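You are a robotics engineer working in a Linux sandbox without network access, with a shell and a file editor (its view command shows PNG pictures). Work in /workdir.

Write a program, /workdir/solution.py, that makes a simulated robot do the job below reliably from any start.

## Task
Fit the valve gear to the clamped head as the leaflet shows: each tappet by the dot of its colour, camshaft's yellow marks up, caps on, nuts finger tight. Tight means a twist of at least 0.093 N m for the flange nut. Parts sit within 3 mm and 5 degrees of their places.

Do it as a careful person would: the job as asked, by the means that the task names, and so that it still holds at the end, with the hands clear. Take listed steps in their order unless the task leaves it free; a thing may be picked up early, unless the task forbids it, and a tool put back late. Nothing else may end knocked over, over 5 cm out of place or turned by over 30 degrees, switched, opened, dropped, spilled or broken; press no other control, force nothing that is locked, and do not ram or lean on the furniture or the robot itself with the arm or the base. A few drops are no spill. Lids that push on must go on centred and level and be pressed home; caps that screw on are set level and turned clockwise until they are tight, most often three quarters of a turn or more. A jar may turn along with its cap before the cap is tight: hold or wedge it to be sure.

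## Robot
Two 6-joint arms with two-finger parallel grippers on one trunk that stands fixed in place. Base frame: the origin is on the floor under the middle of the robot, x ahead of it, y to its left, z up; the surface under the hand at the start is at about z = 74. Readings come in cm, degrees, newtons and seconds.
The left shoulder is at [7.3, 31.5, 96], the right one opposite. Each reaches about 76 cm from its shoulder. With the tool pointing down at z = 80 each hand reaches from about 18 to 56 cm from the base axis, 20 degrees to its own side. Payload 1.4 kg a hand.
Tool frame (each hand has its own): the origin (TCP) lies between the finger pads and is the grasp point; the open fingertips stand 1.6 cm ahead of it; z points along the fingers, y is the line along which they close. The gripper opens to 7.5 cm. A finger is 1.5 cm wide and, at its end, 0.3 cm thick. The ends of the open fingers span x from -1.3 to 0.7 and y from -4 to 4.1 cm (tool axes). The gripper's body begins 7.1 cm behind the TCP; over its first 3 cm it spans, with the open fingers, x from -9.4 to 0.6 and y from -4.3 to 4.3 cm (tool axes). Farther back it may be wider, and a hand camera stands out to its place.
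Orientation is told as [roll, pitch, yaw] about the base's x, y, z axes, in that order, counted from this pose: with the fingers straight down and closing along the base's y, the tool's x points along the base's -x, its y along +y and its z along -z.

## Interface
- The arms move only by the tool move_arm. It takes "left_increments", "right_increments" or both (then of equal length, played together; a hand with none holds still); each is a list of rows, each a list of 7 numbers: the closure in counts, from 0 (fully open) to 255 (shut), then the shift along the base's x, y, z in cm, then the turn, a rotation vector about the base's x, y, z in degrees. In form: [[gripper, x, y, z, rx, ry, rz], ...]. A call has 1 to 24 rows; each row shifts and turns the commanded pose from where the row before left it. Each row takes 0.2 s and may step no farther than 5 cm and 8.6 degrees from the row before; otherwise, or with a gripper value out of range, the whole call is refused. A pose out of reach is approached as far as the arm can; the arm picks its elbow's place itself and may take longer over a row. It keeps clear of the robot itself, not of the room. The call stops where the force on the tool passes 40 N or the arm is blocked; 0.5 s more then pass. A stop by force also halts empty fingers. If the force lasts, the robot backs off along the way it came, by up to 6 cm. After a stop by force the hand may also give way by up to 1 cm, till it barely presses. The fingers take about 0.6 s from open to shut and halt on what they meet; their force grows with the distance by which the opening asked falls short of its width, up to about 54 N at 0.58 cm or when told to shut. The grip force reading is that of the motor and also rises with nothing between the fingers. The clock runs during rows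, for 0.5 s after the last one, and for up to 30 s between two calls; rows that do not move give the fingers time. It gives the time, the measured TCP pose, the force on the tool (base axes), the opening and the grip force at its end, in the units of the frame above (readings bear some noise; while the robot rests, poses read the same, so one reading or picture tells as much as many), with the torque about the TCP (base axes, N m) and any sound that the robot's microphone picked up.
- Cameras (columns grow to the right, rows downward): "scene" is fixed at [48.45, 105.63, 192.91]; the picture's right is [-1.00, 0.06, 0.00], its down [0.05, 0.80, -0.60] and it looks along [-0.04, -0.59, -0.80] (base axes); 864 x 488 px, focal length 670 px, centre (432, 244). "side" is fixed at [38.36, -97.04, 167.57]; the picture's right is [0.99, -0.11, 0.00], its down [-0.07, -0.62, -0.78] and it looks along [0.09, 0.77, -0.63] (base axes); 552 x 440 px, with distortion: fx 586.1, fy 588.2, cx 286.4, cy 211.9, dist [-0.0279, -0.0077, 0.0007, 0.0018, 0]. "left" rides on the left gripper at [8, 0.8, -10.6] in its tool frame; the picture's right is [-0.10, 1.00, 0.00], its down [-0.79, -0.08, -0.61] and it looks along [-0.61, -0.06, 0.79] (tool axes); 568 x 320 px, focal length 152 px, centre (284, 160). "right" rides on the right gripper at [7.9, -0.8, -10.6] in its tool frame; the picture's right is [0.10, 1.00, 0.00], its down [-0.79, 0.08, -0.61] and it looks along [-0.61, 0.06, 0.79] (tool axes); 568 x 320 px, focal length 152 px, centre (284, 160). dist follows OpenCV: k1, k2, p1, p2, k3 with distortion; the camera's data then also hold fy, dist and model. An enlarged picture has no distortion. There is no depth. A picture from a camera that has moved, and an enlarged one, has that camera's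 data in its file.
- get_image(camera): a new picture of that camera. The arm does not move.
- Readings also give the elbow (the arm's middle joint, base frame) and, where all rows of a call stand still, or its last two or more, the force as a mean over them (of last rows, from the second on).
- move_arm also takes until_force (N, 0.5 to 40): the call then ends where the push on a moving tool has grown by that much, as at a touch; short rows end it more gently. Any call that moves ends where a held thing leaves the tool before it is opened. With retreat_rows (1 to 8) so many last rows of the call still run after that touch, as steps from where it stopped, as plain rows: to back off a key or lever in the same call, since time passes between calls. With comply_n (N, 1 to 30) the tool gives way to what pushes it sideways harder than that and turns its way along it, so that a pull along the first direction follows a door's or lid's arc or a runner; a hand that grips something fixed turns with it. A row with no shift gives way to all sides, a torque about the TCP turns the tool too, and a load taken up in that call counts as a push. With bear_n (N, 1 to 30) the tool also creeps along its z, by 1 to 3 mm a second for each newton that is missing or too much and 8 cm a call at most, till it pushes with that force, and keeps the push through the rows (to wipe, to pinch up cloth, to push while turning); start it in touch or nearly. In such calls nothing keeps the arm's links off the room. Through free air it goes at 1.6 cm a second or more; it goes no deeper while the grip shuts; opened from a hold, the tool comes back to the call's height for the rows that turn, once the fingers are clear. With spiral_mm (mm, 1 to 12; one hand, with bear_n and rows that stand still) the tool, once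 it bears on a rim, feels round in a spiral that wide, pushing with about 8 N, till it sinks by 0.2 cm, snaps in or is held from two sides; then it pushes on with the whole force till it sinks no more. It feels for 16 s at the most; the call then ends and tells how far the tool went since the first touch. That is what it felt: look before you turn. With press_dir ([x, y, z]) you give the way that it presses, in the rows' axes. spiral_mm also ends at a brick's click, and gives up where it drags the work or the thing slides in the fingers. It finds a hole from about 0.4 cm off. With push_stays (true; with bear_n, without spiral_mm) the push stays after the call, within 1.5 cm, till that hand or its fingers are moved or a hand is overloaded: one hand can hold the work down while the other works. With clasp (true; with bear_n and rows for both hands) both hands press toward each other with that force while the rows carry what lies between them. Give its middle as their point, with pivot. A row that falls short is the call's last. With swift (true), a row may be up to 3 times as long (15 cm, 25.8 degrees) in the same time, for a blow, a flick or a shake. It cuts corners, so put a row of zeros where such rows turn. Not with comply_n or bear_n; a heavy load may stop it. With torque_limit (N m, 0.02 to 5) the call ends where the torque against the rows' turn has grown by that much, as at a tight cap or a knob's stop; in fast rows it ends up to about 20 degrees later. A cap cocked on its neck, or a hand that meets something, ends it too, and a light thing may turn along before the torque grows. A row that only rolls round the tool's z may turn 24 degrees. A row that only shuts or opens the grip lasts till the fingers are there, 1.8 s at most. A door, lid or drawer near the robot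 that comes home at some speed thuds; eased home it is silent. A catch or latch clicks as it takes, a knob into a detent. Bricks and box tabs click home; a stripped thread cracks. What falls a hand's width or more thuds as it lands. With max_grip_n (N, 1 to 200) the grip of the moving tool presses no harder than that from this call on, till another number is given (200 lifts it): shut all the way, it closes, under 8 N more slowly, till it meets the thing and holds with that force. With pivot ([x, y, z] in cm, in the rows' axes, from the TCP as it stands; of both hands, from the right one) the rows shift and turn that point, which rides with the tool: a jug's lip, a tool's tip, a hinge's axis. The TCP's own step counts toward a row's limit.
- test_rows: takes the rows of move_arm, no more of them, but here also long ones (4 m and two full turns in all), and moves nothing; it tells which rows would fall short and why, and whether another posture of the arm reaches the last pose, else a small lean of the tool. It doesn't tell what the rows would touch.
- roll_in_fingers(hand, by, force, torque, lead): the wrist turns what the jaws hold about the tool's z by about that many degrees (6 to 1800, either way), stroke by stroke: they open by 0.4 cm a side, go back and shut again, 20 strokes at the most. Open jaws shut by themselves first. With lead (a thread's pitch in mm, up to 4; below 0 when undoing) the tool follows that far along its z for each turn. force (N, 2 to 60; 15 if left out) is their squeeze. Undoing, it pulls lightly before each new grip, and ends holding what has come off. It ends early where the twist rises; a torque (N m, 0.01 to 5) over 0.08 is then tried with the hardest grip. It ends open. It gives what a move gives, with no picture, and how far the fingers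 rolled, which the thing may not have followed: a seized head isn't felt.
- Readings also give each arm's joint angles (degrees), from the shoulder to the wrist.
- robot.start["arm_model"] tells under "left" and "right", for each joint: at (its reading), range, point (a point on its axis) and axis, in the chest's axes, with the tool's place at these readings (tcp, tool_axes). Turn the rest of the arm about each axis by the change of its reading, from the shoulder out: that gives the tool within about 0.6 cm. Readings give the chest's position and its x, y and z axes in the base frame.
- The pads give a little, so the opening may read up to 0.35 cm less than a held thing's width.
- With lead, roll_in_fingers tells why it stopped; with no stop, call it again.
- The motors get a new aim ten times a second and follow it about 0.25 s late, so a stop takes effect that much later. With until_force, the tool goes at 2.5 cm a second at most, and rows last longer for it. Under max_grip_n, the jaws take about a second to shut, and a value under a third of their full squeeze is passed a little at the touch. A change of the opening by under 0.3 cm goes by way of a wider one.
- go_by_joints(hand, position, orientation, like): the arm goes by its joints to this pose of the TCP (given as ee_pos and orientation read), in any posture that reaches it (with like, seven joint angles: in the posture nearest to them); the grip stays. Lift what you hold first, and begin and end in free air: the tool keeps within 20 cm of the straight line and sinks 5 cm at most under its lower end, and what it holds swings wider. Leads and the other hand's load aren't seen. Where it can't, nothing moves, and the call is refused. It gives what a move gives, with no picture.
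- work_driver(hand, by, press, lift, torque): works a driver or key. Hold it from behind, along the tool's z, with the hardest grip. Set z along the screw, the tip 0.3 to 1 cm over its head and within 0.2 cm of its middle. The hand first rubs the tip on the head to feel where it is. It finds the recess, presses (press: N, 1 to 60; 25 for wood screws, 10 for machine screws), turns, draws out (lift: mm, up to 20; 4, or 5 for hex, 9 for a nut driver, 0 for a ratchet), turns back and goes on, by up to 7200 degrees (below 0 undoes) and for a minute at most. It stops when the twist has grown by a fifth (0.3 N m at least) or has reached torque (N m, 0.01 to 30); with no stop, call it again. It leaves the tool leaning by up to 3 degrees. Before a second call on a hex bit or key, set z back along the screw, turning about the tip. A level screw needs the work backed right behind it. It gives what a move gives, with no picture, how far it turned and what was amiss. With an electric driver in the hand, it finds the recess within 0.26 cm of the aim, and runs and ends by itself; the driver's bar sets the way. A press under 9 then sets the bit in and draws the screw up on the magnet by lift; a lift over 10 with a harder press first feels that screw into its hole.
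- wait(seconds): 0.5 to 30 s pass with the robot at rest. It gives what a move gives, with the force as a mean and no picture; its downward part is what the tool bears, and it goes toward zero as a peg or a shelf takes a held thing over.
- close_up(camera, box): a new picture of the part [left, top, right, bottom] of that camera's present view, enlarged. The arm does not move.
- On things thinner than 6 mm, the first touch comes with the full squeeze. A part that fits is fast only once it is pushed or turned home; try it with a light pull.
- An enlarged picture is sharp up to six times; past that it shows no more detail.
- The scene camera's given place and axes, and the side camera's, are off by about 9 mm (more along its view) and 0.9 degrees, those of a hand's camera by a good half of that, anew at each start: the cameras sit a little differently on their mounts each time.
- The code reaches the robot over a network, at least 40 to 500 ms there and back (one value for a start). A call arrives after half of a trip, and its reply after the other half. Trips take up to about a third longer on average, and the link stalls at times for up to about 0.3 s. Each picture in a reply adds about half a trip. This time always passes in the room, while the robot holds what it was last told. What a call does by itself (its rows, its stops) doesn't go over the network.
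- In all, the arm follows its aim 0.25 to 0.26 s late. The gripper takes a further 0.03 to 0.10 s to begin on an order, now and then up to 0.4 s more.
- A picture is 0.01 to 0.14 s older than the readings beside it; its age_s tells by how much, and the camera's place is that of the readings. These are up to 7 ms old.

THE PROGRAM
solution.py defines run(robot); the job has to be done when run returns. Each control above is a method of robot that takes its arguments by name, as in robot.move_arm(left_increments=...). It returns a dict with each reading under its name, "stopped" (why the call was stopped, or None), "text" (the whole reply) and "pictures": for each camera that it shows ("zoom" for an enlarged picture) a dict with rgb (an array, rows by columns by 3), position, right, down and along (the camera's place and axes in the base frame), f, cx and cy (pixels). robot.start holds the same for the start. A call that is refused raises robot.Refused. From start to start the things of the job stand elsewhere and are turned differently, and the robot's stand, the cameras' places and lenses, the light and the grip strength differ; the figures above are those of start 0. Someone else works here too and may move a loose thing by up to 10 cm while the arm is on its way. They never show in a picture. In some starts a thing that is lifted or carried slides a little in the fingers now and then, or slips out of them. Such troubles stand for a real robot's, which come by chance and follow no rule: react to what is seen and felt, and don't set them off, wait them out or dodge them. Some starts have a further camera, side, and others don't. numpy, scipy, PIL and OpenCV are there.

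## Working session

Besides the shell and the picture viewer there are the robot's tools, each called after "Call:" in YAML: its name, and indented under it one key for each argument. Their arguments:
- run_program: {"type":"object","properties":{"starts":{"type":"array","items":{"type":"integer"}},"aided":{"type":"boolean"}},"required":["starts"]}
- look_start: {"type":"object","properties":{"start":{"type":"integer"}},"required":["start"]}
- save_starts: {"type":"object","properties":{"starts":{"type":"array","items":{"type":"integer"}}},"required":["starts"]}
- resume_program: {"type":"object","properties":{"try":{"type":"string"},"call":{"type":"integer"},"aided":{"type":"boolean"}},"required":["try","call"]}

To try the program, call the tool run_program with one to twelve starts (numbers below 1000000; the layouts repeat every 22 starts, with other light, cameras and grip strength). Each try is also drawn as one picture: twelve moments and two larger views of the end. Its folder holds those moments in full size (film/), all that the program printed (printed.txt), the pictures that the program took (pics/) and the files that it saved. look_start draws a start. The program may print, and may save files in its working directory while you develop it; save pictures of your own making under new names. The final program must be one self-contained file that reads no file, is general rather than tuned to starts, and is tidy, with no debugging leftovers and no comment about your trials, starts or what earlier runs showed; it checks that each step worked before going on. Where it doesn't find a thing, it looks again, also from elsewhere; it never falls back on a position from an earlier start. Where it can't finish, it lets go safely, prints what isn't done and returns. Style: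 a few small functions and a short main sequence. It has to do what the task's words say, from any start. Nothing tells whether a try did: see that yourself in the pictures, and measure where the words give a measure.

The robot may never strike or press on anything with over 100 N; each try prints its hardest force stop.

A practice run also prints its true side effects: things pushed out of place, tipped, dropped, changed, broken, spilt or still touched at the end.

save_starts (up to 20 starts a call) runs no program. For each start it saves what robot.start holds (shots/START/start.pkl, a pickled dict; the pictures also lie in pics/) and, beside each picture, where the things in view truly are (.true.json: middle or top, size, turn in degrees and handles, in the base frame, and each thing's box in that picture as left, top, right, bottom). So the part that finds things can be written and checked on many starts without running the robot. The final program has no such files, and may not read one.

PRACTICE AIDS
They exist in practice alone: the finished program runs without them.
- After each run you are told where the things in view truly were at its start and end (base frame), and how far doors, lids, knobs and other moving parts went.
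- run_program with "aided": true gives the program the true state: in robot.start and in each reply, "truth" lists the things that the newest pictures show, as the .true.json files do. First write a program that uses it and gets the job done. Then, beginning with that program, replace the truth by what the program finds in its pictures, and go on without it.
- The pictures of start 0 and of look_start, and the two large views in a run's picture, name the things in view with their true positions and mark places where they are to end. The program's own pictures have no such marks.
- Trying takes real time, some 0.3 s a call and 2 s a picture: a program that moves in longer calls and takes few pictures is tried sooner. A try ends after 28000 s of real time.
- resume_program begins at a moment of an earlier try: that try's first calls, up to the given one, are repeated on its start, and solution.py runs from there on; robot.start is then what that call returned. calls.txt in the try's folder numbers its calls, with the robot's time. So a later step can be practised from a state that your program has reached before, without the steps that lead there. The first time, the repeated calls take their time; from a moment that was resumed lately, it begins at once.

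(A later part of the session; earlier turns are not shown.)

```bash
cd /workdir && for s in 150 144 153 0 3 10 7; do echo "=== $s"; grep -E "SPOIL|lean|felt|MISHAP|mishap" runs/044_start$s/log.txt | awk '{print substr($0,1,170)}' | head -34; done
```

```text
=== 150
111 146s  PICK right black tappet lie 0 [-21.92  30.93  -0.1    0.     0.   170.  ] firm lean 15 [ 63.  49.  82.  38.  12. -47.]
141 207s SPOIL drop 0.06382284768489477 [0.1  0.99 0.  ]
161 239s   felt 1.57
164 239s   lean [ -0.14  -0.24   1.72  -6.1  -20.13  88.88] 0.57
175 259s   felt 1.35
178 259s   lean [ -0.22  -0.29   1.03  -6.28 -18.77  87.93] 0.50
190 281s   felt -0.12
192 281s  PICK right black tappet lie 0 [ -6.04  30.79  -0.06   0.     0.   170.  ] firm lean 20 [48. 65. 52. 43.  2. -4.]
219 331s SPOIL cock 22.819120699935134 [0.99 0.14 0.  ]
233 355s   felt 0.67
236 355s   lean [ -0.34  -0.04   0.8  -12.37  -9.37 117.89] 0.52
258 391s   felt 0.91
261 391s   lean [ -0.28  -0.02   1.09 -16.72 -11.18 117.52] 0.50
271 408s   felt 0.97
274 408s   lean [ -0.38   0.09   0.84 -10.82 -11.79 118.08] 0.52
285 428s   felt 0.97
288 428s   lean [ -0.12   0.     0.99 -17.9  -13.76 117.12] 0.53
289 431s  PICK right black tappet lie 0 [  0.   -11.9    7.37   0.     0.   118.44] firm lean 15 [ -3.  35.  90.  42.   6. -23.]
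436 661s  PICK right black tappet lie 0 [ -0.19  25.69  -0.04   0.     0.   170.  ] firm lean 15 [  49.   76.   34.   67.  -13. -103.]
475 730s  PICK right black tappet lie 0 [ -20.01  -37.11    0.     -0.     -0.   -150.  ] firm lean 0 [-44.  37. 107.  36.   1. -66.]
589 976s  PICK right black tappet lie 0 [-20.07 -37.     0.     0.     0.   -70.  ] firm lean 10 [-49.  33. 113.  31.  10. -70.]
748 1282s  PICK right black tappet lie 0 [-10.96 -28.94   0.     0.     0.     0.  ] firm lean 5 [-31.  40. 101.  35.   2. -12.]
899 1573s  PICK right black tappet lie 0 [-19.86 -36.92   0.     0.     0.   100.  ] firm lean 10 [-51.  33. 112.  26.  -3.  17.]
1050 1866s  PICK right black tappet lie 0 [-19.99 -37.08   0.     0.     0.   -50.  ] firm lean 5 [-51.  37. 106.  33.   1.  -3.]
1158 2096s  PICK right black tappet lie 0 [-20.04 -37.19   0.     0.     0.   160.  ] firm lean 5 [-49.  37. 106.  33.   2. -21.]
1267 2335s  PICK right black tappet lie 0 [-20.04 -37.08   0.     0.     0.   -30.  ] firm lean 5 [-50.  37. 106.  33.   1. -12.]
1403 2604s  PICK right black tappet lie 0 [-10.98 -28.96   0.     0.     0.   160.  ] firm lean 15 [-31.  32. 114.  19.   1.  -3.]
1569 2919s  PICK right black tappet lie 0 [-19.93 -36.96   0.     0.     0.   -80.  ] firm lean 15 [-51.  30. 116.  24.  12. -52.]
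1721 3214s  PICK right black tappet lie 0 [-20.04 -36.89   0.     0.     0.     0.  ] firm lean 10 [-51.  33. 113.  25.   1.  -2.]
1858 3485s  PICK right black tappet lie 0 [-20.01 -37.02   0.     0.     0.   100.  ] firm lean 5 [-60.  37. 108.  37.   5.  68.]
2025 3800s  PICK right black tappet lie 0 [-10.93 -29.08   0.     0.     0.   -70.  ] firm lean 5 [-30.  40. 101.  35.   2. -22.]
2167 4066s  PICK right black tappet lie 0 [-19.94 -36.97   0.     0.     0.    50.  ] firm lean 10 [-50.  33. 112.  25.   2. -12.]
2318 4357s  PICK right black tappet lie 0 [ -20.06  -37.01    0.     -0.     -0.   -140.  ] firm lean 15 [-50.  31. 115.  29. -13.  67.]
2487 4678s  PICK right black tappet lie 0 [-10.97 -28.95   0.     0.     0.   130.  ] firm lean 10 [-31.  36. 108.  27.   1.  -3.]
=== 144
92 78s  PICK left black tappet lie 0 [ -2.56  32.89  -0.06   0.     0.   170.  ] firm lean 10 [ 3. 41. 98. 31.  2.  2.]
113 166s SPOIL cock 16.64788427195583 [ 0.94 -0.34  0.  ]
124 183s   felt 0.88
127 183s   lean [ -0.09   0.17   0.98 -22.16   2.54 138.95] 0.42
140 203s   felt 1.13
143 203s   lean [ -0.71   0.61   0.69  -1.3   -2.03 139.93] 0.53
158 227s   felt 1.15
161 227s   lean [ -0.3    0.25   0.97 -17.2    3.6  139.31] 0.41
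172 245s   felt 1.13
175 245s   lean [ -0.04   0.1    1.   -24.01   4.78 138.61] 0.42
176 248s  PICK left black tappet lie 0 [  0.    11.9    7.53   0.     0.   140.19] firm lean 15 [-24.  44.  74.  52.  12. -44.]
330 499s  PICK left black tappet lie 0 [  4.18  36.66  -0.13   0.     0.   170.  ] firm lean 10 [  7.  56.  71.  44.   4. -13.]
378 575s   felt 0.04
380 575s  PICK left black tappet lie 0 [-15.05  28.5   -0.13   0.     0.   170.  ] firm lean 30 [  7.  21. 136.  23. -28.  86.]
408 620s SPOIL drop 0.14724797608893012 [0.69 0.72 0.  ]
425 645s   felt 1.41
428 645s   lean [  -0.21    0.01    1.51    4.62  -35.74 -156.3 ] 0.45
438 662s   felt 1.41
441 662s   lean [  -0.18   -0.12    1.49    4.46  -35.51 -156.5 ] 0.39
452 679s   felt 1.36
455 679s   lean [  -0.31    0.      1.62    5.22  -33.22 -156.98] 0.46
466 697s   felt 1.39
469 697s   lean [  -0.13   -0.08    1.41    5.    -31.45 -157.03] 0.42
470 700s  PICK right black tappet lie 0 [   0.    -11.9     7.79   -0.     -0.   -160.  ] firm lean 15 [ 23.  41.  78.  46.   5. -15.]
485 727s  PICK right black tappet lie 0 [  -0.47  -12.42    7.76   -0.     -0.   -160.  ] firm lean 15 [ 23.  40.  80.  45.   5. -16.]
491 734s  PICK right black tappet lie 0 [-21.41  31.71  -0.11   0.     0.   170.  ] firm lean 40 [72. 75. 39. 25. -1.  3.]
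536 815s  PICK right black tappet lie 0 [ -10.96  -37.09    0.     -0.     -0.   -160.  ] firm lean 10 [-14.  28. 120.  23.  -6.  37.]
573 881s  PICK right black tappet lie 0 [-10.91 -29.02   0.     0.     0.   -10.  ] firm lean 15 [  1.  25. 126.  19.  11. -47.]
613 946s  PICK right black tappet lie 0 [-11.04 -29.01   0.     0.     0.    60.  ] firm lean 15 [  3.  26. 124.  28. -15.  83.]
668 1032s  PICK right black tappet lie 0 [-11.03 -29.07   0.     0.     0.   -10.  ] firm lean 10 [  1.  27. 123.  20.  -3.  22.]
804 1285s  PICK right black tappet lie 0 [-11.12 -29.     0.     0.     0.   150.  ] firm lean 15 [  1.  26. 124.  27.  15. -78.]
972 1587s  PICK right black tappet lie 0 [-10.95 -37.06   0.     0.     0.   -70.  ] firm lean 10 [-14.  28. 121.  21.  -3.  17.]
1123 1864s  PICK right black tappet lie 0 [ -11.08  -37.03    0.     -0.     -0.   -180.  ] firm lean 10 [-11.  28. 121.  29.  10. -79.]
1276 2144s  PICK right black tappet lie 0 [-11.11 -37.05   0.     0.     0.   -30.  ] firm lean 15 [-13.  25. 127.  13.   1.  -2.]
=== 153
86 92s  PICK left black tappet lie 0 [-17.4   35.05  -0.03   0.     0.   170.  ] firm lean 10 [ 35.  34. 110.  26.   4. -26.]
106 185s SPOIL offset 0.4980466183180392 [-0.23  0.97  0.  ]
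124 219s   felt -0.25
126 219s  PICK left black tappet lie 0 [ -8.04  28.09  -0.02   0.     0.   170.  ] firm lean 20 [ 17.  38. 103.  23.  13. -43.]
149 267s SPOIL cock 15.7373456809905 [0.62 0.79 0.  ]
162 292s   felt 0.89
165 292s   lean [-0.11 -0.24  1.02 -7.63 23.91 78.84] 0.73
176 314s   felt 0.83
179 314s   lean [-0.06 -0.26  1.   -9.06 22.77 79.08] 0.77
190 336s   felt 0.84
193 336s   lean [-0.13 -0.23  1.04 -7.62 23.91 79.19] 0.73
204 358s   felt 0.83
207 358s   lean [-0.11 -0.22  1.02 -7.54 23.58 79.25] 0.73
208 363s  PICK left black tappet lie 0 [ -0.11 -12.12   7.42  -7.54  23.58  79.25] firm lean 14 [-26.  62.  42.  62.   2. -60.]
263 462s   felt 0.01
265 462s  PICK left silver tappet lie 0 [-11.57  38.78  -0.04   0.     0.   170.  ] firm lean 15 [34. 43. 95. 27. -1.  3.]
288 510s SPOIL cock 16.778265907515525 [1. 0. 0.]
302 538s   felt -0.37
304 538s  PICK left silver tappet lie 0 [-21.61  29.51  -0.05   0.     0.   170.  ] firm lean 5 [ 38.  33. 116.  35.  -3. -43.]
329 588s SPOIL drop 0.2186337674057418 [-1.  0.  0.]
343 613s   felt 1.0
347 613s   lean [ -0.13  -0.33   0.92 -12.89  14.91  -9.88] 0.69
360 637s   felt 0.87
364 637s   lean [ -0.13  -0.36   0.84 -11.54  15.72  -9.98] 0.71
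377 662s   felt 0.85
381 662s   lean [ -0.07  -0.3    0.84 -11.64  14.6  -10.55] 0.67
393 685s   felt 0.85
396 685s   lean [ -0.15  -0.18   0.89 -12.41  15.49 -10.53] 0.70
397 689s  PICK left silver tappet lie 0 [ -0.15  15.82   7.29 -12.41  15.49 -10.53] firm lean 17 [ -0.  52.  60.  61.  15. -49.]
518 894s  PICK left silver tappet lie 0 [ -3.21  38.92  -0.03   0.     0.   170.  ] firm lean 10 [28. 64. 54. 52. -3. 17.]
638 1103s  PICK left silver tappet lie 0 [  2.3   28.83  -0.03   0.     0.   170.  ] firm lean 15 [16. 61. 60. 44. -2.  5.]
673 1174s  PICK left silver tappet lie 0 [-19.93  36.94   0.     0.     0.   -60.  ] firm lean 0 [ 43.  39. 102.  38.   0. -38.]
711 1251s  PICK left silver tappet lie 0 [-19.9   29.03   0.     0.     0.   110.  ] firm lean 5 [ 38.  28. 123.  29.  -5. -83.]
756 1337s  PICK left silver tappet lie 0 [-20.11  36.93   0.     0.     0.   130.  ] firm lean 0 [ 45.  37. 106.  36.   0. -56.]
=== 0
89 68s  PICK left black tappet lie 0 [-15.9   30.82  -0.04   0.     0.   170.  ] firm lean 10 [ 29.  30. 115.  27.  12. -69.]
113 140s SPOIL offset 0.38485226944185397 [ 0.36 -0.93  0.  ]
126 160s   felt 0.0
128 160s  PICK left black tappet lie 0 [ -0.62  35.64  -0.04   0.     0.   170.  ] firm lean 20 [23. 52. 78. 27.  1.  5.]
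148 193s SPOIL drop 0.11173331157427097 [ 0.6 -0.8  0. ]
168 221s   felt 0.17
170 221s  PICK left silver tappet lie 0 [-14.13  45.56  -0.07   0.     0.   170.  ] firm lean 15 [43. 44. 91. 26.  2.  5.]
192 258s SPOIL cock 18.84659826969787 [-1.  0.  0.]
206 280s   felt 0.84
209 280s   lean [  0.17   0.12   1.09   4.   -21.22  39.99] 0.70
220 297s   felt 0.85
223 297s   lean [  0.19   0.01   0.98   3.34 -21.49  39.88] 0.66
233 312s   felt 0.86
236 312s   lean [  0.17   0.13   1.11   4.07 -21.14  39.96] 0.66
248 329s   felt 0.89
251 329s   lean [  0.16   0.18   1.16   4.29 -21.08  40.1 ] 0.69
252 332s  PICK left silver tappet lie 0 [  0.16  -2.42   7.56   4.29 -21.08  40.1 ] firm lean 15 [-31.  44.  77.  43.  11.  83.]
290 392s  PICK left silver tappet lie 0 [-11.05  36.85   0.     0.     0.    40.  ] firm lean 15 [ 31.  39. 101.  23.  -2.  22.]
335 460s   felt -0.03
337 460s  PICK left silver tappet lie 0 [-11.04  22.15  -0.04   0.     0.   170.  ] firm lean 5 [ 19.  35. 110.  32.  -2. -78.]
361 501s SPOIL cock 15.060188838408708 [-1.  0.  0.]
379 528s   felt -0.1
381 528s  PICK right cap lie 0 [  3.15 -41.68  -0.     0.     0.    38.73] firm lean 10 [  3.  63.  58.  54.   6. -32.]
404 571s  PICK left cap lie 0 [-19.8  -36.82   0.     0.     0.    90.  ] firm lean 25 [-62.  64.  54.  35.  -9.  28.]
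429 614s SPOIL cock 6.394509622707879 [ 0.95 -0.32  0.  ]
441 632s   felt -0.05
443 632s  PICK left silver tappet lie 0 [  7.23  32.28  -0.05   0.     0.   170.  ] firm lean 15 [  25.   75.   37.   61.  -11. -103.]
447 642s  PICK left silver tappet lie 0 [  8.15  32.93   0.07   0.     0.   170.  ] firm lean 15 [  25.   72.   43.   55.  -10. -114.]
493 706s   felt -0.06
=== 3
102 118s  PICK right black tappet lie 0 [-14.97  33.26  -0.03   0.     0.   170.  ] firm lean 10 [59. 50. 82. 39.  2. -7.]
124 157s SPOIL offset 0.646523796270139 [0.99 0.17 0.  ]
138 180s   felt -0.67
286 434s  PICK right black tappet lie 0 [ -8.12  24.46  -0.02   0.     0.   170.  ] firm lean 15 [ 56.  48.  91.  44. -14. -80.]
403 667s  PICK right black tappet lie 0 [-10.92  28.89   0.     0.     0.     0.  ] firm lean 15 [ 52.  44.  91.  36. -11.  54.]
568 965s  PICK right black tappet lie 0 [-10.74  29.07   0.     0.     0.   -90.  ] firm lean 10 [51. 47. 86. 38. -1. 14.]
696 1207s  PICK right black tappet lie 0 [-10.89  29.16   0.     0.     0.    70.  ] firm lean 10 [51. 47. 86. 38. -3. 24.]
832 1444s  PICK right black tappet lie 0 [-10.89  29.12   0.     0.     0.   -60.  ] firm lean 10 [ 52.  47.  86.  41.   8. -44.]
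991 1734s  PICK right black tappet lie 0 [-20.   -36.96   0.     0.     0.   -10.  ] firm lean 10 [-60.  35. 109.  30.   6. -37.]
1116 1975s  PICK right black tappet lie 0 [-11.04  28.88   0.     0.     0.   -80.  ] firm lean 10 [52. 47. 87. 37.  2. -5.]
1267 2250s  PICK right black tappet lie 0 [-11.07  28.96   0.     0.     0.    70.  ] firm lean 10 [50. 47. 86. 43. -8. 63.]
1418 2527s  PICK right black tappet lie 0 [-11.01  28.96   0.     0.     0.   -40.  ] firm lean 5 [ 54.  50.  81.  46.   5. -43.]
1571 2804s  PICK right black tappet lie 0 [-11.12  28.93   0.     0.     0.   120.  ] firm lean 5 [51. 51. 78. 46.  1.  4.]
1707 3061s  PICK right black tappet lie 0 [ -20.15  -28.92    0.     -0.     -0.   -170.  ] firm lean 5 [-63.  30. 120.  34.   3.  60.]
1868 3357s  PICK right black tappet lie 0 [-19.89 -29.09   0.     0.     0.   120.  ] firm lean 10 [-53.  24. 127.  21.   5. -29.]
1954 3509s  PICK right black tappet lie 0 [-11.  29.   0.   0.   0. -20.] firm lean 10 [51. 47. 86. 37. -1. 14.]
2112 3798s  PICK right black tappet lie 0 [-20.01 -36.93   0.     0.     0.    30.  ] firm lean 5 [-62.  38. 103.  35.  -2.  20.]
2270 4085s  PICK right black tappet lie 0 [-10.91  28.94   0.     0.     0.   -30.  ] firm lean 15 [51. 43. 94. 29. -2. 14.]
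2441 4387s  PICK right black tappet lie 0 [-11.02  29.1    0.     0.     0.   140.  ] firm lean 15 [ 51.  44.  92.  33.  10. -35.]
2600 4679s  PICK right black tappet lie 0 [-19.97 -28.98   0.     0.     0.   100.  ] firm lean 10 [-52.  24. 127.  22.   6. -39.]
2764 4976s  PICK right black tappet lie 0 [-10.93  28.99   0.     0.     0.   -70.  ] firm lean 15 [51. 43. 94. 29.  0.  4.]
2931 5274s  PICK right black tappet lie 0 [-10.92  29.03   0.     0.     0.   100.  ] firm lean 10 [51. 47. 86. 39. -4. 33.]
3062 5525s  PICK right black tappet lie 0 [-11.05  29.05   0.     0.     0.   -20.  ] firm lean 10 [52. 47. 86. 37.  0.  5.]
3085 5563s SPOIL cock 21.97857190069093 [-0.45  0.89  0.  ]
3099 5585s   felt 1.0
3102 5585s   lean [  0.07  -0.2    1.1   -9.22 -21.02 -77.6 ] 0.70
3113 5603s   felt 0.92
3116 5603s   lean [  0.08  -0.22   1.09  -9.89 -21.61 -76.36] 0.72
3127 5621s   felt 0.96
3130 5621s   lean [  0.08  -0.22   1.1   -9.87 -21.56 -75.88] 0.70
3145 5645s   felt 0.91
3148 5645s   lean [  0.07  -0.21   1.1   -9.76 -21.51 -75.67] 0.71
3149 5648s  PICK right black tappet lie 0 [  0.07 -12.11   7.5   -9.76 -21.51 -75.67] firm lean 17 [ -8.  28. 102.  43. -14.  50.]
3187 5712s  PICK right black tappet lie 0 [-10.88  29.03   0.     0.     0.   -60.  ] firm lean 5 [ 53.  51.  78.  46.   3. -24.]
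=== 10
82 72s  PICK left black tappet lie 0 [ -2.66  29.07  -0.01   0.     0.   170.  ] firm lean 25 [-1. 50. 83. 25. -3.  7.]
108 150s SPOIL cock 16.59502155413531 [ 0.92 -0.4   0.  ]
123 178s   felt -1.87
228 334s  PICK left black tappet lie 0 [-19.75  32.55  -0.01   0.     0.   170.  ] firm lean 25 [  5.  22. 133.   2.  -1.   3.]
281 420s   felt 0.03
283 420s  PICK left black tappet lie 0 [-19.25  25.47  -0.02   0.     0.   170.  ] firm lean 5 [  1.  37. 108.  40.  -4. -70.]
305 464s  PICK right black tappet lie 0 [-22.89   6.11   0.     0.     0.   140.  ] firm lean 25 [ 54.  44.  92.  24. -18.  42.]
333 512s SPOIL drop 0.17367733936221363 [ 0.7  -0.71  0.  ]
346 532s   felt 0.54
349 532s   lean [ -0.31  -0.04   0.61 -16.59 -16.44 148.61] 0.50
371 565s   felt 0.73
373 565s  PICK right silver tappet lie 0 [-22.61  13.88  -0.02   0.     0.   170.  ] firm lean 40 [ 61.  47.  94.   3. -20.  25.]
398 604s SPOIL offset 0.5701694992440198 [1. 0. 0.]
420 638s   felt 0.44
423 638s   lean [  -0.13    0.1     0.4    20.78  -21.34 -147.31] 0.38
445 672s   felt -0.22
447 672s  PICK left silver tappet lie 0 [ -8.18  44.7   -0.02   0.     0.   170.  ] firm lean 30 [ 21.  43.  98.  16. -14.  26.]
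470 712s SPOIL cock 22.822495436425843 [-1.  0.  0.]
483 734s   felt 0.95
485 734s  PICK right cap lie 0 [ -3.89 -52.49  -0.01   0.     0.     6.38] firm lean 35 [-31.  49.  89.  12.  19. -32.]
508 776s SPOIL cock 8.72985619652417 [0.94 0.34 0.  ]
521 799s   felt -3.06
635 991s  PICK right cap lie 0 [  9.26 -28.13  -0.01   0.     0.    69.3 ] loose lean 39 [ -7.  76.  38.  43.  32. -61.]
659 1058s  PICK right cap lie 0 [-22.9    5.88   0.     0.     0.    90.  ] firm lean 35 [ 43.  39. 108.   7.  25. -41.]
712 1137s   felt -0.06
714 1137s  PICK left silver tappet lie 0 [-14.82  31.08  -0.01   0.     0.   170.  ] firm lean 45 [ 15.  34. 118.  16. -42.  68.]
754 1205s   felt -0.12
=== 7
112 139s  PICK left black tappet lie 0 [-12.23  35.29  -0.14   0.     0.   170.  ] firm lean 15 [ 16.  33. 112.  27.  12. -52.]
140 185s SPOIL offset 0.746311325405228 [0.39 0.92 0.  ]
153 205s   felt -0.66
280 367s  PICK left black tappet lie 0 [-12.75  26.37  -0.13   0.     0.   170.  ] firm lean 15 [  2.  31. 116.  25.  12. -57.]
314 426s  PICK left black tappet lie 0 [-10.85  36.92   0.     0.     0.   -30.  ] firm lean 15 [ 17.  38. 103.  35.  14. -71.]
470 706s  PICK left black tappet lie 0 [-10.92  28.93   0.     0.     0.    90.  ] firm lean 15 [  6.  34. 111.  27.  12. -52.]
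608 960s  PICK left black tappet lie 0 [ -10.92   29.03    0.     -0.     -0.   -120.  ] firm lean 20 [  9.  33. 112.  28. -19.  69.]
746 1146s  PICK left black tappet lie 0 [ 18.19  34.77  -0.15   0.     0.   170.  ] firm lean 40 [ 8. 82. 25. 33.  1. -0.]
751 1160s  PICK left black tappet lie 0 [ 18.73  34.35   0.01   0.     0.   170.  ] firm lean 45 [ 6. 78. 36. 22.  9. -9.]
828 1274s  PICK left black tappet lie 0 [ -1.72  29.09   0.     0.     0.   -80.  ] firm lean 10 [ 5. 53. 75. 42.  0. -4.]
950 1488s  PICK left black tappet lie 0 [-10.98  36.99   0.     0.     0.    50.  ] firm lean 15 [ 18.  37. 105.  31.  13. -61.]
1124 1796s  PICK left black tappet lie 0 [-10.93  37.12   0.     0.     0.   110.  ] firm lean 15 [ 18.  35. 109.  21.   0.  -1.]
1308 2112s  PICK left black tappet lie 0 [-10.81  37.12   0.     0.     0.   -50.  ] firm lean 15 [ 19.  38. 103.  36. -15.  79.]
1474 2407s  PICK left black tappet lie 0 [  -2.03   36.88    0.     -0.     -0.   -160.  ] firm lean 10 [ 15.  56.  70.  45.   2. -14.]
1634 2690s  PICK left black tappet lie 0 [-11.04  36.94   0.     0.     0.   -50.  ] firm lean 20 [ 20.  34. 112.  22. -15.  50.]
1785 2960s  PICK left black tappet lie 0 [ -1.89  37.15   0.     0.     0.   150.  ] firm lean 15 [ 15.  52.  77.  39.   8. -33.]
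1938 3235s  PICK left black tappet lie 0 [-10.92  36.99   0.     0.     0.   -70.  ] firm lean 15 [ 18.  38. 103.  38.  15. -81.]
2110 3544s  PICK left black tappet lie 0 [-11.06  37.04   0.     0.     0.    30.  ] firm lean 20 [ 21.  35. 110.  26. -17.  60.]
2287 3849s  PICK left black tappet lie 0 [ -10.95   37.08    0.     -0.     -0.   -170.  ] firm lean 20 [ 17.  32. 115.  15.   8. -21.]
2473 4170s  PICK left black tappet lie 0 [-1.99 37.08  0.    0.    0.   20.  ] firm lean 15 [ 15.  53.  76.  43.  12. -54.]
2641 4463s  PICK left black tappet lie 0 [  -1.89   36.83    0.     -0.     -0.   -180.  ] firm lean 15 [15. 52. 78. 38. -9. 35.]
2802 4747s  PICK left black tappet lie 0 [-1.94 37.03  0.    0.    0.   40.  ] firm lean 15 [ 15.  55.  71.  53. -15.  86.]
2978 5054s  PICK left black tappet lie 0 [ -10.97   37.07    0.     -0.     -0.   -120.  ] firm lean 35 [ 28.  32. 118.  16. -32.  65.]
2998 5085s SPOIL drop 0.29558153417561217 [-0.94 -0.33  0.  ]
3012 5106s   felt 1.39
3015 5106s   lean [  -0.28    0.05    1.49   -0.85  -26.92 -118.63] 0.51
3026 5123s   felt 1.31
3029 5123s   lean [  -0.3     0.03    1.43    1.74  -26.11 -118.44] 0.48
3040 5139s   felt 1.4
3042 5139s  PICK left silver tappet lie 0 [-19.31  39.64  -0.04   0.     0.   170.  ] firm lean 0 [ 21.  33. 115.  33.   0.  52.]
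3064 5181s  PICK right silver tappet lie 0 [-22.98   5.98   0.     0.     0.   -80.  ] firm lean 35 [ 60.  39. 108.  -2.  -2.   1.]
3091 5228s SPOIL cock 20.507599584322733 [-1.  0.  0.]
3111 5258s   felt 0.95
3114 5258s   lean [  0.2   -0.03   1.12  10.62 -18.3  -59.3 ] 0.71
```

```bash
cd /workdir && diff tmp/src_043/h_job.py src/h_job.py | grep -v '^>' | head -90; sed -n '/^124 /,/^142 /p' runs/044_start3/log.txt | cut -c1-200 | head -30; grep -n "^1[2-4][0-9] " runs/044_start3/calls.txt | head -0; cat trace_job.py
```

```text
101c101
<     arm.move((raised if firm else backed)(arm.tool, HOVER), pace=0.8)
---
105a106,116
120a132,140
201a222,231
203c233
<     """Presses on the middle of a part with the shut fingers. Returns the height over its seat that they felt."""
---
208c238
<     tool = tools[costs.argmin()]
---
212,213c242,243
<     arm.glide(raised(tool, (part.frame - seat.frame)[2, 3] + 0.4), 0.2)
<     arm.move(tool, pace=0.3, push=0 * Z)
---
260a291,304
262c306
<     """Sets the held part in as deep as the fingers have room, presses it home, and checks by feel and by sight."""
---
263a308,311
265,274c313,323
<     rooms = room_around(carry(raised(frame, lows) @ inv(arm.held), hand_points(arm.width + kind.ease)), bench.things(part))
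<     set_in(bench, arm, seat, frame, lows[np.minimum(rooms, 0.2).argmax()])
<     let_go(arm, kind.ease)
<     felt = press_home(bench, arm, seat, part)
<     seen = look_at_fit(bench, arm, seat, part)
<     if felt < -0.5:
<         bench.forget(part)
<         raise Mishap("it wasn't on its seat")
<     if min(felt, seen) > 0.25:
<         raise Mishap("it didn't sit down")
---
288,296d336
< def set_down_here(arm):
<     """Lowers a hand till what it holds bears on something, and lets go."""
<     height = np.inf
<     while 2.5 < arm.tool[2, 3] < height - 0.4:
<         height = arm.tool[2, 3]
<         arm.move(raised(arm.tool, -1), push=0 * Z)
<     let_go(arm, PLAY)
< 
< 
309,310c349,352
<         if arm.tool[2, 3] < 18:
<             arm.move((raised if arm.part else backed)(arm.tool, HOVER))
---
351c393,395
<     return ([Seat(kind, (0, y, TAPPET_SEAT)) for kind in (BLACK, SILVER) for y, dot in zip(BORES, dots) if dot is kind]
---
124 157s SPOIL offset 0.646523796270139 [0.99 0.17 0.  ]
124 157s   let go at [  0.71  12.03   8.31  -0.04   0.   119.92] 2.94 [-0.04, 0.04, -0.02]
130 165s   bearings deck [ 0.01 -0.08 -0.01]
134 171s   glide  4 [-0.01 -0.1  -0.06]
138 180s AIM True elbow 80 [-5.5 -2.4 -0.9] old [-0.13 -0.27 -1.06 -8.99  0.1   0.12] new [-0.11 -0.18 -0.97 -8.29 -0.09 -0.09]
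138 180s   felt -0.67
139 180s   bearings deck [-0.05  0.15 -0.01]
140 180s   seen [ -0.04  -0.01  -0.13  -1.77  -3.64 119.94] 0.30
140 180s   fitted RAISED
140 180s ## black tappet at x = 0, y = 11.9: it wasn't on its seat
162 187s   identify None None [-26.15  51.92   2.   -78.56 161.95  -0.  ] 0.32
180 217s   identify None None [  20.46  -13.81    3.78 -126.72    1.24  126.72] 0.42
206 271s AIM True elbow 28 [-7.   3.9 -5.2] old [  0.25  -1.6   -2.31 -16.61   0.39   0.13] new [  0.24  -1.28  -1.99 -14.1    0.45   0.22]
250 362s   identify None None [-28.19  49.73   0.01  -0.    -0.    89.65] 0.37
261 383s   identify cap 0 [-28.06   0.55   0.03  -0.    -0.    90.14] 0.55
273 407s   identify None None [-29.59 -21.19   0.89  69.2   69.42  69.42] 0.40
286 434s survey cam(-16.9,0.1) nut(-10.7,-34.8) sil(-23.3,14.6) bla(-8.1,24.5) nut(-23.2,-34.3) nut(-15.7,-42.8) nut(-5.0,-37.2) cap(9.9,-32.0) sil(-21.3,35.0) bla(-0.1,25.8) sil(10.2,16.3) sil(3.3,34
286 434s  PICK right black tappet lie 0 [ -8.12  24.46  -0.02   0.     0.   170.  ] firm lean 15 [ 56.  48.  91.  44. -14. -80.]
291 450s   measure True [-0.15 -0.    0.01  0.    0.   -0.  ] 0.70 lie 0 rival 0.69
293 452s   measure True [-0.08  0.03  0.03  0.    0.    0.  ] 0.67 lie 0 rival 0.00
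297 458s   glide  4 [-0.03 -0.01  0.05]
299 462s   picked  [2.98]
299 462s  FIT 0 [ 35.  44.  82.  60. -14. -71.]
301 467s   bearings deck [ 0.03  0.23 -0.05]
302 467s   refit  [-0.14  0.01 -0.04  0.23 -0.04  0.01] 0.80 0.79 open [2.98]
317 489s   glide  15 [-0.12 -0.04 -0.33]
318 489s   bearings deck [ 0.32 -0.12  0.21]
319 489s   refit  [-0.01 -0.01 -0.04  0.03 -0.95  0.02] 0.68 0.70 open [2.98]
326 500s   glide  7 [ 0.05 -0.04  0.44]
328 505s   sunk (array([-0.11,  0.02,  2.23,  0.34,  0.65,  0.1 ]), 'F', array([-0.2,  0.5, 22.3]))
"""Development only: runs the job with a log and annotated pictures."""
import sys,time,os,pickle,traceback,importlib.util,shutil
sys.path.insert(0,'/workdir')
import numpy as np,cv2
np.set_printoptions(precision=2,suppress=True,linewidth=220)
RAW=[0]
class Proxy:
    def __init__(s,robot,log): s._r=robot;s.n=0;s.start=robot.start;s.Refused=robot.Refused;s.last=robot.start;s.log=log
    def __getattr__(s,k):
        if k.startswith('_'): raise AttributeError(k)
        f=getattr(s._r,k)
        def g(**kw):
            s.n+=1
            try: r=f(**kw)
            except s.Refused as e: s.log('!!REFUSED',k,e);raise
            if 'time' in r:
                s.last=r
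                said=[l for l in r['text'].split('\n') if ':' not in l[:24] and 'joints allow' not in l or 'sound' in l or 'heard' in l]
                if said or r.get('stopped'): s.log('!!',r.get('stopped'),said)
            return r
        return g
def traced(robot,L,main=None,pictures=True):
    out=open('log.txt','w',buffering=1);t0=time.time();fits=[];os.makedirs('keep',exist_ok=True)
    def log(*a): print('%d %.0fs'%(R.n,R.last['time']),*a,file=out)
    R=Proxy(robot,log);L.log=log;L.RAW=RAW;L.print=lambda *a:(log('##',*a),print(R.n,*a))
    S=L.step_of;inv=np.linalg.inv
    f0=L.fit_shape
    def fit_shape(sights,guess,*a,**k):
        F,m=f0(sights,guess,*a,**k);fits.append((sights[0],guess,F,m));del fits[:-4];return F,m
    L.fit_shape=fit_shape
    def snap(tag,fit,raw=False):
        (v,shape),g,F,m=fit
        im=(255*(v.rgb/255)**.7).astype(np.uint8)
        for u in v.project(L.edges_seen(v,shape,F)[0]): cv2.circle(im,tuple(((u-.5)*16).astype(int).tolist()),14,(255,0,0),-1,16,4)
        if pictures: cv2.imwrite(f'keep/{R.n:04d}_{tag}.jpg',im[...,::-1],[1,80])
        if raw or m<.6 or RAW[0] and tag=='measure': pickle.dump(dict(rgb=v.rgb.astype(np.uint8),f=v.f,centre=v.centre,frame=v.frame,guess=g,fit=F,screens=[(names.get(id(s),'hand'),fr) for s,fr in v.screens],shape=names.get(id(shape))),open(f'keep/{R.n:04d}_{tag}.pkl','wb'))
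    names={id(getattr(L,n)):n for n in('TAPPET','CAP','NUT','CAMSHAFT','HEAD','REST','LEAFLET_STAND','TRUNK','PEDESTAL','CAPPED')}
    def wrap(owner,name,after,before=None):
        f=getattr(owner,name)
        def g(*a,**k):
            fits.clear();c=before(*a,**k) if before else None;r='RAISED'
            try: r=f(*a,**k);return r
            finally:
                try: after(r,c,*a,**k)
                except Exception: log('trace error',traceback.format_exc()[-300:])
        setattr(owner,name,g)
    def show(tag):
        if fits: snap(tag,max(fits,key=lambda f:f[3]))
        return ' '.join('%.2f'%f[3] for f in fits)
    first=[]
    l0=L.fit_loose
    def fit_loose(*a):
        r=l0(*a);first.append(fits[-1]);return r
    L.fit_loose=fit_loose
    def measured(r,c,b,a,p,reach):
        if first: fits[:]=first[:1]
        log('  measure',r,S(inv(c)@p.frame),show('measure'),'lie',p.lie,'rival %.2f'%max([f[3] for f in first[1:]],default=0))
    wrap(L,'measure',measured,lambda b,a,p,reach:(first.clear(),p.frame)[1])
    def identified(r,c,v,kinds,pixel,blobs):
        f=max(first,key=lambda f:f[3]) if r is None or r=='RAISED' else min(first,key=lambda f:(f[0][1] is not r[0].shape,L.gap(r[0].nearest(r[0].settled(f[2]),r[1]),r[1])[1],-f[3]))
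        odd=r is None or r[0].stance(r[1])[0]
        if odd or R.n>200: log('  identify',r and r[0].name,r and r[0].stance(r[1])[0],S(f[2]),'%.2f'%f[3]);snap('identify',f,True)
    wrap(L,'identify',identified,lambda *a:first.clear())
    B=L.pose(L.BITE)
    wrap(L,'refit',lambda r,c,b,a:log('  refit',r or '',S(inv(B)@a.held@inv(c)@B),show('refit'),'open',[m.opening for m in a.team]),lambda b,a:a.held.copy())
    wrap(L,'take_bearings',lambda r,c,b,a,s:log('  bearings',('landmark '+show('landmark')) if fits else 'deck' if len(a.sights)>c[1] else 'NONE',(a.tool-c[0])[:3,3]),lambda b,a,s:(a.tool,len(a.sights)))
    wrap(L,'look_at_fit',lambda r,c,b,a,s,p:log('  seen',S(inv(s.frame)@fits[-1][2]),show('seen')))
    wrap(L,'look_at_lean',lambda r,c,b,a,s,p,h:log('  lean',S(inv(s.frame)@fits[-1][2]),show('lean')))
    wrap(L,'press_home',lambda r,c,b,a,s,p:log('  felt',r if isinstance(r,str) else round(r,2)))
    wrap(L,'height_over',lambda r,c,a,f:log('  sunk',*[(S(inv(f)@m.tool@m.held),'F',m.force) for m in a.team]))
    wrap(L.Arm,'glide',lambda r,c,a,T,*x:log('  glide',r or '',R.n-c,(a.tool-T)[:3,3],*([a.force,a.joints] if r else [])),lambda *a:R.n)
    wrap(L,'pick',lambda r,c,b,p,G,firm:log('  picked',r if isinstance(r,str) else '',[a.opening for a in G]),lambda b,p,G,firm:[log(' PICK',a.side,p.kind.name,'lie',p.lie,S(p.frame),'firm' if firm else 'loose','lean %.0f'%L.angle_between((p.frame@g)[:3,2],-L.Z),a.joints_at(p.frame@g).round()) for a,g in G.items()])
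    wrap(L,'put_down',lambda r,c,b,a,f:log('  put',r or ''),lambda b,a,f:log(' PUT',S(f)))
    wrap(L,'fit',lambda r,c,b,a,s,arc,f:log('  fitted',r or ''),lambda b,a,s,arc,f:log(' FIT',arc,a.joints_at(f@inv(a.held)).round()))
    wrap(L,'let_go',lambda *a:None,lambda a,o:log('  let go at',S(a.tool@a.held),a.opening,R.last[a.side+'_wrist_torque']))
    wrap(L,'fill',lambda r,c,b,s:log('DONE' if r is True else 'FAILED',s.name,'real %.0f cpu %.0f'%(time.time()-t0,time.process_time())),lambda b,s:log('SEAT',s.name))
    wrap(L.Bench,'set_up',lambda r,c,b:log('set up',b.head,S(b.leaflet),r if isinstance(r,str) else [k.name[0] for k in r]))
    wrap(L.Bench,'survey',lambda r,c,b,k:R.n>c and log('survey',' '.join('%s%s(%.1f,%.1f)'%(p.kind.name[:3],p.lie or '',*p.frame[:2,3]) for p in b.parts if not p.fitted),'missing',[k.name for k in b.missing()]),lambda b,k:R.n)
    try: (main or L.run)(R)
    finally: log('end real %.0f cpu %.0f'%(time.time()-t0,time.process_time()))
```

```bash
cd /workdir && cat src/d_arm.py; cat tmp/callpics.py
```

```text
# ---------------------------------------------------------------- an arm with its hand and camera

FULL_OPENING = 7.5
BITE = np.array([-0.1, 0, 1.0])
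ERROR_SLACK = np.array([[3, 3, 1, 1, 1, 1], [1, 1, 1, 4, 3, 3], [0.02, 0.02, 0.02, 0.06, 0.12, 0.02],
                        [0.1, 0.1, 0.1, 0.3, 0.3, 0.3]])  # of stand, joint zeros, sag per cm of lever, and hand
FRICTION_LAG = np.array([0.15, 0.28, 0.15, 0.17, 0.2, 0.2])
SIGHT_SLACK = np.array([0.06, 0.06, 0.06, 0.15, 0.15, 0.15])


class Mishap(Exception):
    """A step that didn't work."""


def close_up(robot, camera, lens, points, widest=1.0):
    """An enlarged picture round these points. The lens is a whole view of that camera, put in its present place."""
    pixels = np.clip(lens.project(points), 0, lens.size)
    size = lens.size * np.clip((np.ptp(pixels, axis=0) / lens.size).max(), 1 / 6, widest)
    corner = np.clip((pixels.min(0) + pixels.max(0) - size) / 2, 0, lens.size - size)
    return View(robot.close_up(camera=camera, box=[*corner.tolist(), *(corner + size).tolist()])["pictures"]["zoom"])


def paced(corners, pace):
    """Joint angles, one a row, that lead through these at up to pace cm a row, more slowly near both ends."""
    fine = np.vstack([*np.linspace(corners[:-1], corners[1:], 8, endpoint=False, axis=1), corners[-1]])
    tools = links(fine)[-1]
    shifts, turns = gap(tools[:-1], tools[1:])
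    from_end = np.minimum(shifts.cumsum(), shifts.sum() - shifts.cumsum())
    clock = np.r_[0, np.maximum(shifts / np.minimum(pace, 1 + 0.5 * from_end), turns / 7).cumsum()]
    ticks = np.linspace(0, clock[-1], int(clock[-1]) + 3)
    return np.stack([np.interp(ticks, clock, joint) for joint in fine.T], 1)


class Arm:
    """Moves one hand in the world frame. Each look at the deck teaches it how its readings differ from the truth.

    held is the frame of its part in the tool frame, and width how wide that is between the fingers. Another arm that
    holds the same part belongs to its team and moves along.
    """

    def __init__(self, robot, side):
        self.robot, self.side, self.stand = robot, side, pose(SHOULDERS[side])
        self.part, self.held, self.width, self.team, self.parked = None, None, 0.0, [self], False
        self.errors, self.trim, self.sights = np.zeros((4, 6)), np.zeros(6), []
        self.note(robot.start)
        self.closure, self.load, self.aim, self.lead = 0, 0.0, self.joints, np.zeros(6)
        self.lens = View(robot.start["pictures"][side])
        self.mount = self.told_mount = inv(pose(SHOULDERS[side]) @ links(self.joints)[-1]) @ self.lens.frame

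    def note(self, reply):
        rotation = Rotation.from_euler("xyz", reply[self.side + "_orientation"], degrees=True).as_matrix()
        self.joints = joints_for(pose(np.array(reply[self.side + "_ee_pos"]) - SHOULDERS[self.side], rotation) @ DOWN)
        self.force, moment = np.array(reply[self.side + "_force"]), 100 * np.array(reply[self.side + "_wrist_torque"])
        self.give = torques(self.joints, 0 * Z, self.force, moment) / STIFFNESS
        self.opening, self.stopped = reply[self.side + "_opening"], reply.get("stopped")

    # ---- where the tool truly is

    def modelled(self, joints, errors):
        stand, zeros, sag, hand = errors.reshape(4, 6)
        return self.stand @ frame_of(stand) @ links(joints + zeros + sag * torques(joints, HAND_MIDDLE, Z))[-1] @ frame_of(hand)

    def tools_at(self, joints):
        """The tool's true frames at these readings: the model, trimmed near the place of the latest look."""
        latest = self.sights[-1][0] if self.sights else self.joints
        nearness = np.exp(-(((joints - latest) / (15, 20, 30, 40, 40, 120)) ** 2).sum(-1, keepdims=True))
        return self.modelled(joints, self.errors) @ frame_of(nearness * self.trim)

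    def joints_at(self, tools):
        """The readings at which the tool truly has these frames."""
        to_shoulder = inv(self.stand @ frame_of(self.errors[0]))
        joints = ideal = joints_for(to_shoulder @ tools)
        for _ in range(2):
            joints = joints + ideal - joints_for(to_shoulder @ self.tools_at(joints))
        return joints

    @property
    def tool(self):
        return self.tools_at(self.joints)

    def learn(self, view):
        """Fits the model anew to all views that the deck has placed."""
        self.sights.append((self.joints, view.frame))
        joints, cameras = map(np.array, zip(*self.sights))
        from_seen = self.mount @ inv(cameras)

        def misses(errors):
            off = step_of(from_seen @ self.modelled(joints, errors)) / SIGHT_SLACK
            return np.r_[off.ravel(), errors / ERROR_SLACK.ravel()]

        self.errors = least_squares(misses, self.errors.ravel(), x_scale=ERROR_SLACK.ravel(), max_nfev=3).x.reshape(4, 6)
        self.trim = step_of(inv(self.modelled(self.joints, self.errors)) @ view.frame @ inv(self.mount))

    # ---- looking

    def aim_lens(self):
        self.lens.frame = self.tool @ self.mount
        self.lens.screens = [(hand_shape(round(arm.opening, 1)), arm.tool) for arm in self.team]

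    def look(self, points, screens=(), widest=1.0):
        """A close-up of these points."""
        self.aim_lens()
        view = close_up(self.robot, self.side, self.lens, points, widest)
        self.joints = joints_for(pose(-SHOULDERS[self.side]) @ view.frame @ inv(self.told_mount))
        self.aim_lens()
        view.frame, view.screens = self.lens.frame, self.lens.screens + list(screens)
        return view

    def sight_deck(self, screens=(), doubt=0.4):
        """Corrects the model by a look at the deck. Returns that view, or None if too little of the deck shows."""
        self.aim_lens()
        self.lens.screens += screens
        marks = np.vstack([DOTS, BOLT_HOLES])
        marks = marks[self.lens.shows(marks + 0.15 * Z) & (angle_between(self.lens.eye - marks, Z) < 68)]
        if len(marks) < 5:
            return None
        nearest = marks[np.argsort(norm(marks - self.tool[:3, 3], axis=1))[:20 if doubt > 1 else 12]]
        view = self.look(np.vstack([nearest + (1 + doubt) * way for way in (X, -X, Y, -Y)]), screens, 0.7)
        if not place_view(view, doubt):
            return None
        self.learn(view)
        return view

    def find_fingers(self):
        """Corrects the camera's mount by the fingers' outlines. Tells how well they matched."""
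        sights = []
        for opening in (FULL_OPENING, 4.6, 2.2):
            self.set_opening(opening)
            view = self.look(carry(self.tool, block((-1, 1), (-5.6, 5.6), (-1, 2.5))))
            view.frame, view.screens = self.mount, []
            sights.append((view, finger_outline(self.opening)))
        steps = combinations(*[spread(1.35, 0.15)] * 3, [0], [0], [0])
        tool, match = fit_shape(sights, np.eye(4), [0.7] * 3 + [0.3] * 3, steps=steps, cell=0.15)
        self.mount = inv(tool) @ self.mount
        return match

    # ---- moving

    def play(self, aims, **how):
        """Sends the team's motors through these joint angles, by arm and row. Tells whether they ran to the end."""
        tools = links(np.concatenate([[[arm.aim] for arm in self.team], aims], 1))[-1]
        steps = np.concatenate([np.diff(tools[..., :3, 3], axis=1), turn_of(tools[:, 1:] @ inv(tools[:, :-1]))], -1)
        pieces = int((norm(steps.reshape(-1, 2, 3), axis=-1) / (4.8, 8.3)).max()) + 1
        steps = steps.repeat(pieces, 1) / pieces
        for first in range(0, steps.shape[1], 24):
            reply = self.robot.move_arm(**how, **{arm.side + "_increments": [[arm.closure, *step] for step in own.tolist()]
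                                                  for arm, own in zip(self.team, steps[:, first:first + 24])})
            for arm, own in zip(self.team, aims):
                arm.note(reply)
                arm.aim = arm.joints - arm.give if reply["stopped"] or "bear_n" in how else own[-1]
            if reply["stopped"]:
                return False
        return True

    @staticmethod
    def bend(joints, force):
        """How far the aim must lie beyond the joints for the hand to push with this force."""
        return torques(joints, BITE, force) / STIFFNESS

    def aims_along(self, path, push):
        """The aims that take the joints along the path against their friction, with the load and this push."""
        leads = [self.lead]
        for step in np.diff(path, axis=0):
            leads.append(np.clip(leads[-1] + 3 * step, -FRICTION_LAG, FRICTION_LAG))
        self.lead, aims = leads[-1], path + leads + self.bend(path, self.load * Z + push)
        return aims + np.maximum(1 - np.arange(len(aims)) / min(len(aims) - 1, 4), 0)[:, None] * (self.aim - aims[0])

    def follow(self, route, pace, push=None, rest=2):
        """Goes through a list of joint readings and rests for so many rows. Tells whether it got there.

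        A move in touch with something has a push, if only a zero one. After a free one, what it missed is learnt.
        """
        paths = [paced(np.vstack([self.joints, unstretched(np.array(route))]), pace)]
        for mate in self.team[1:]:
            path = mate.joints_at(self.tools_at(paths[0]) @ self.held @ inv(mate.held))
            paths.append(path + np.linspace(mate.joints - path[0], 0, len(path)))
        aims = np.array([arm.aims_along(path, 0 * Z if push is None else push) for arm, path in zip(self.team, paths)])
        done = self.play(np.pad(aims[:, 1:], ((0, 0), (0, rest), (0, 0)), "edge"))
        if done and push is None:
            for arm, path in zip(self.team, paths):
                arm.aim = arm.aim + 0.7 * (arm.joints - path[-1])
        return done

    def move(self, *tools, pace=1.0, **how):
        return self.follow(self.joints_at(np.array(tools)), pace, **how)

    def glide(self, tool, within, lift=raised):
        """Comes down to the frame in shrinking steps, each of which takes out what the last one missed."""
        up = (lift(tool, 1) - tool)[:3, 3]
        for attempt in range(4):
            if attempt:
                self.move(lift(tool, 0.5))
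            for _ in range(7):
                height = (self.tool - tool)[:3, 3] @ up
                wanted = max(0.55 * height - 0.12, 0)
                if height < 0.08:
                    break
                if not self.move(lift(tool, wanted)) or (self.tool - tool)[:3, 3] @ up > wanted + 0.9:
                    raise Mishap(self.stopped or "something was in the hand's way")
            if norm(np.cross((self.tool - tool)[:3, 3], up)) < within * (1 + attempt / 3) and height > -0.12:
                break

    def feel_round(self):
        """Bears down lightly and feels round in a spiral till what the hand holds sinks in."""
        self.play([[self.aim] * 4], bear_n=5, spiral_mm=5, press_dir=[0, 0, -1])

    def set_opening(self, opening):
        for arm in self.team:
            arm.closure = int(round(255 * np.clip(1 - opening / FULL_OPENING, 0, 1)))
        return self.play([[arm.aim] for arm in self.team])


"""callpics.py run_start lo hi: a montage of the close-ups of these calls."""
import sys,glob,os,subprocess,cv2,numpy as np
d='runs/'+sys.argv[1];lo,hi=map(int,sys.argv[2:4])
calls=[int(l.split()[0]) for l in open(d+'/calls.txt') if 'close_up' in l]
pics=sorted(glob.glob(d+'/pics/*_zoom.png'),key=lambda p:int(os.path.basename(p).split('_')[0]))
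assert len(calls)==len(pics),(len(calls),len(pics))
ims=[]
for c,p in zip(calls,pics):
    if lo<=c<=hi:
        im=cv2.resize(cv2.imread(p),(454,256));cv2.putText(im,f'{c} {os.path.basename(p)[:-9]}',(4,16),0,.5,(0,255,255),1);ims.append(im)
ims+=[ims[0]*0]*(-len(ims)%3)
cv2.imwrite('tmp/m.png',np.vstack([np.hstack(ims[i:i+3]) for i in range(0,len(ims),3)]))
```

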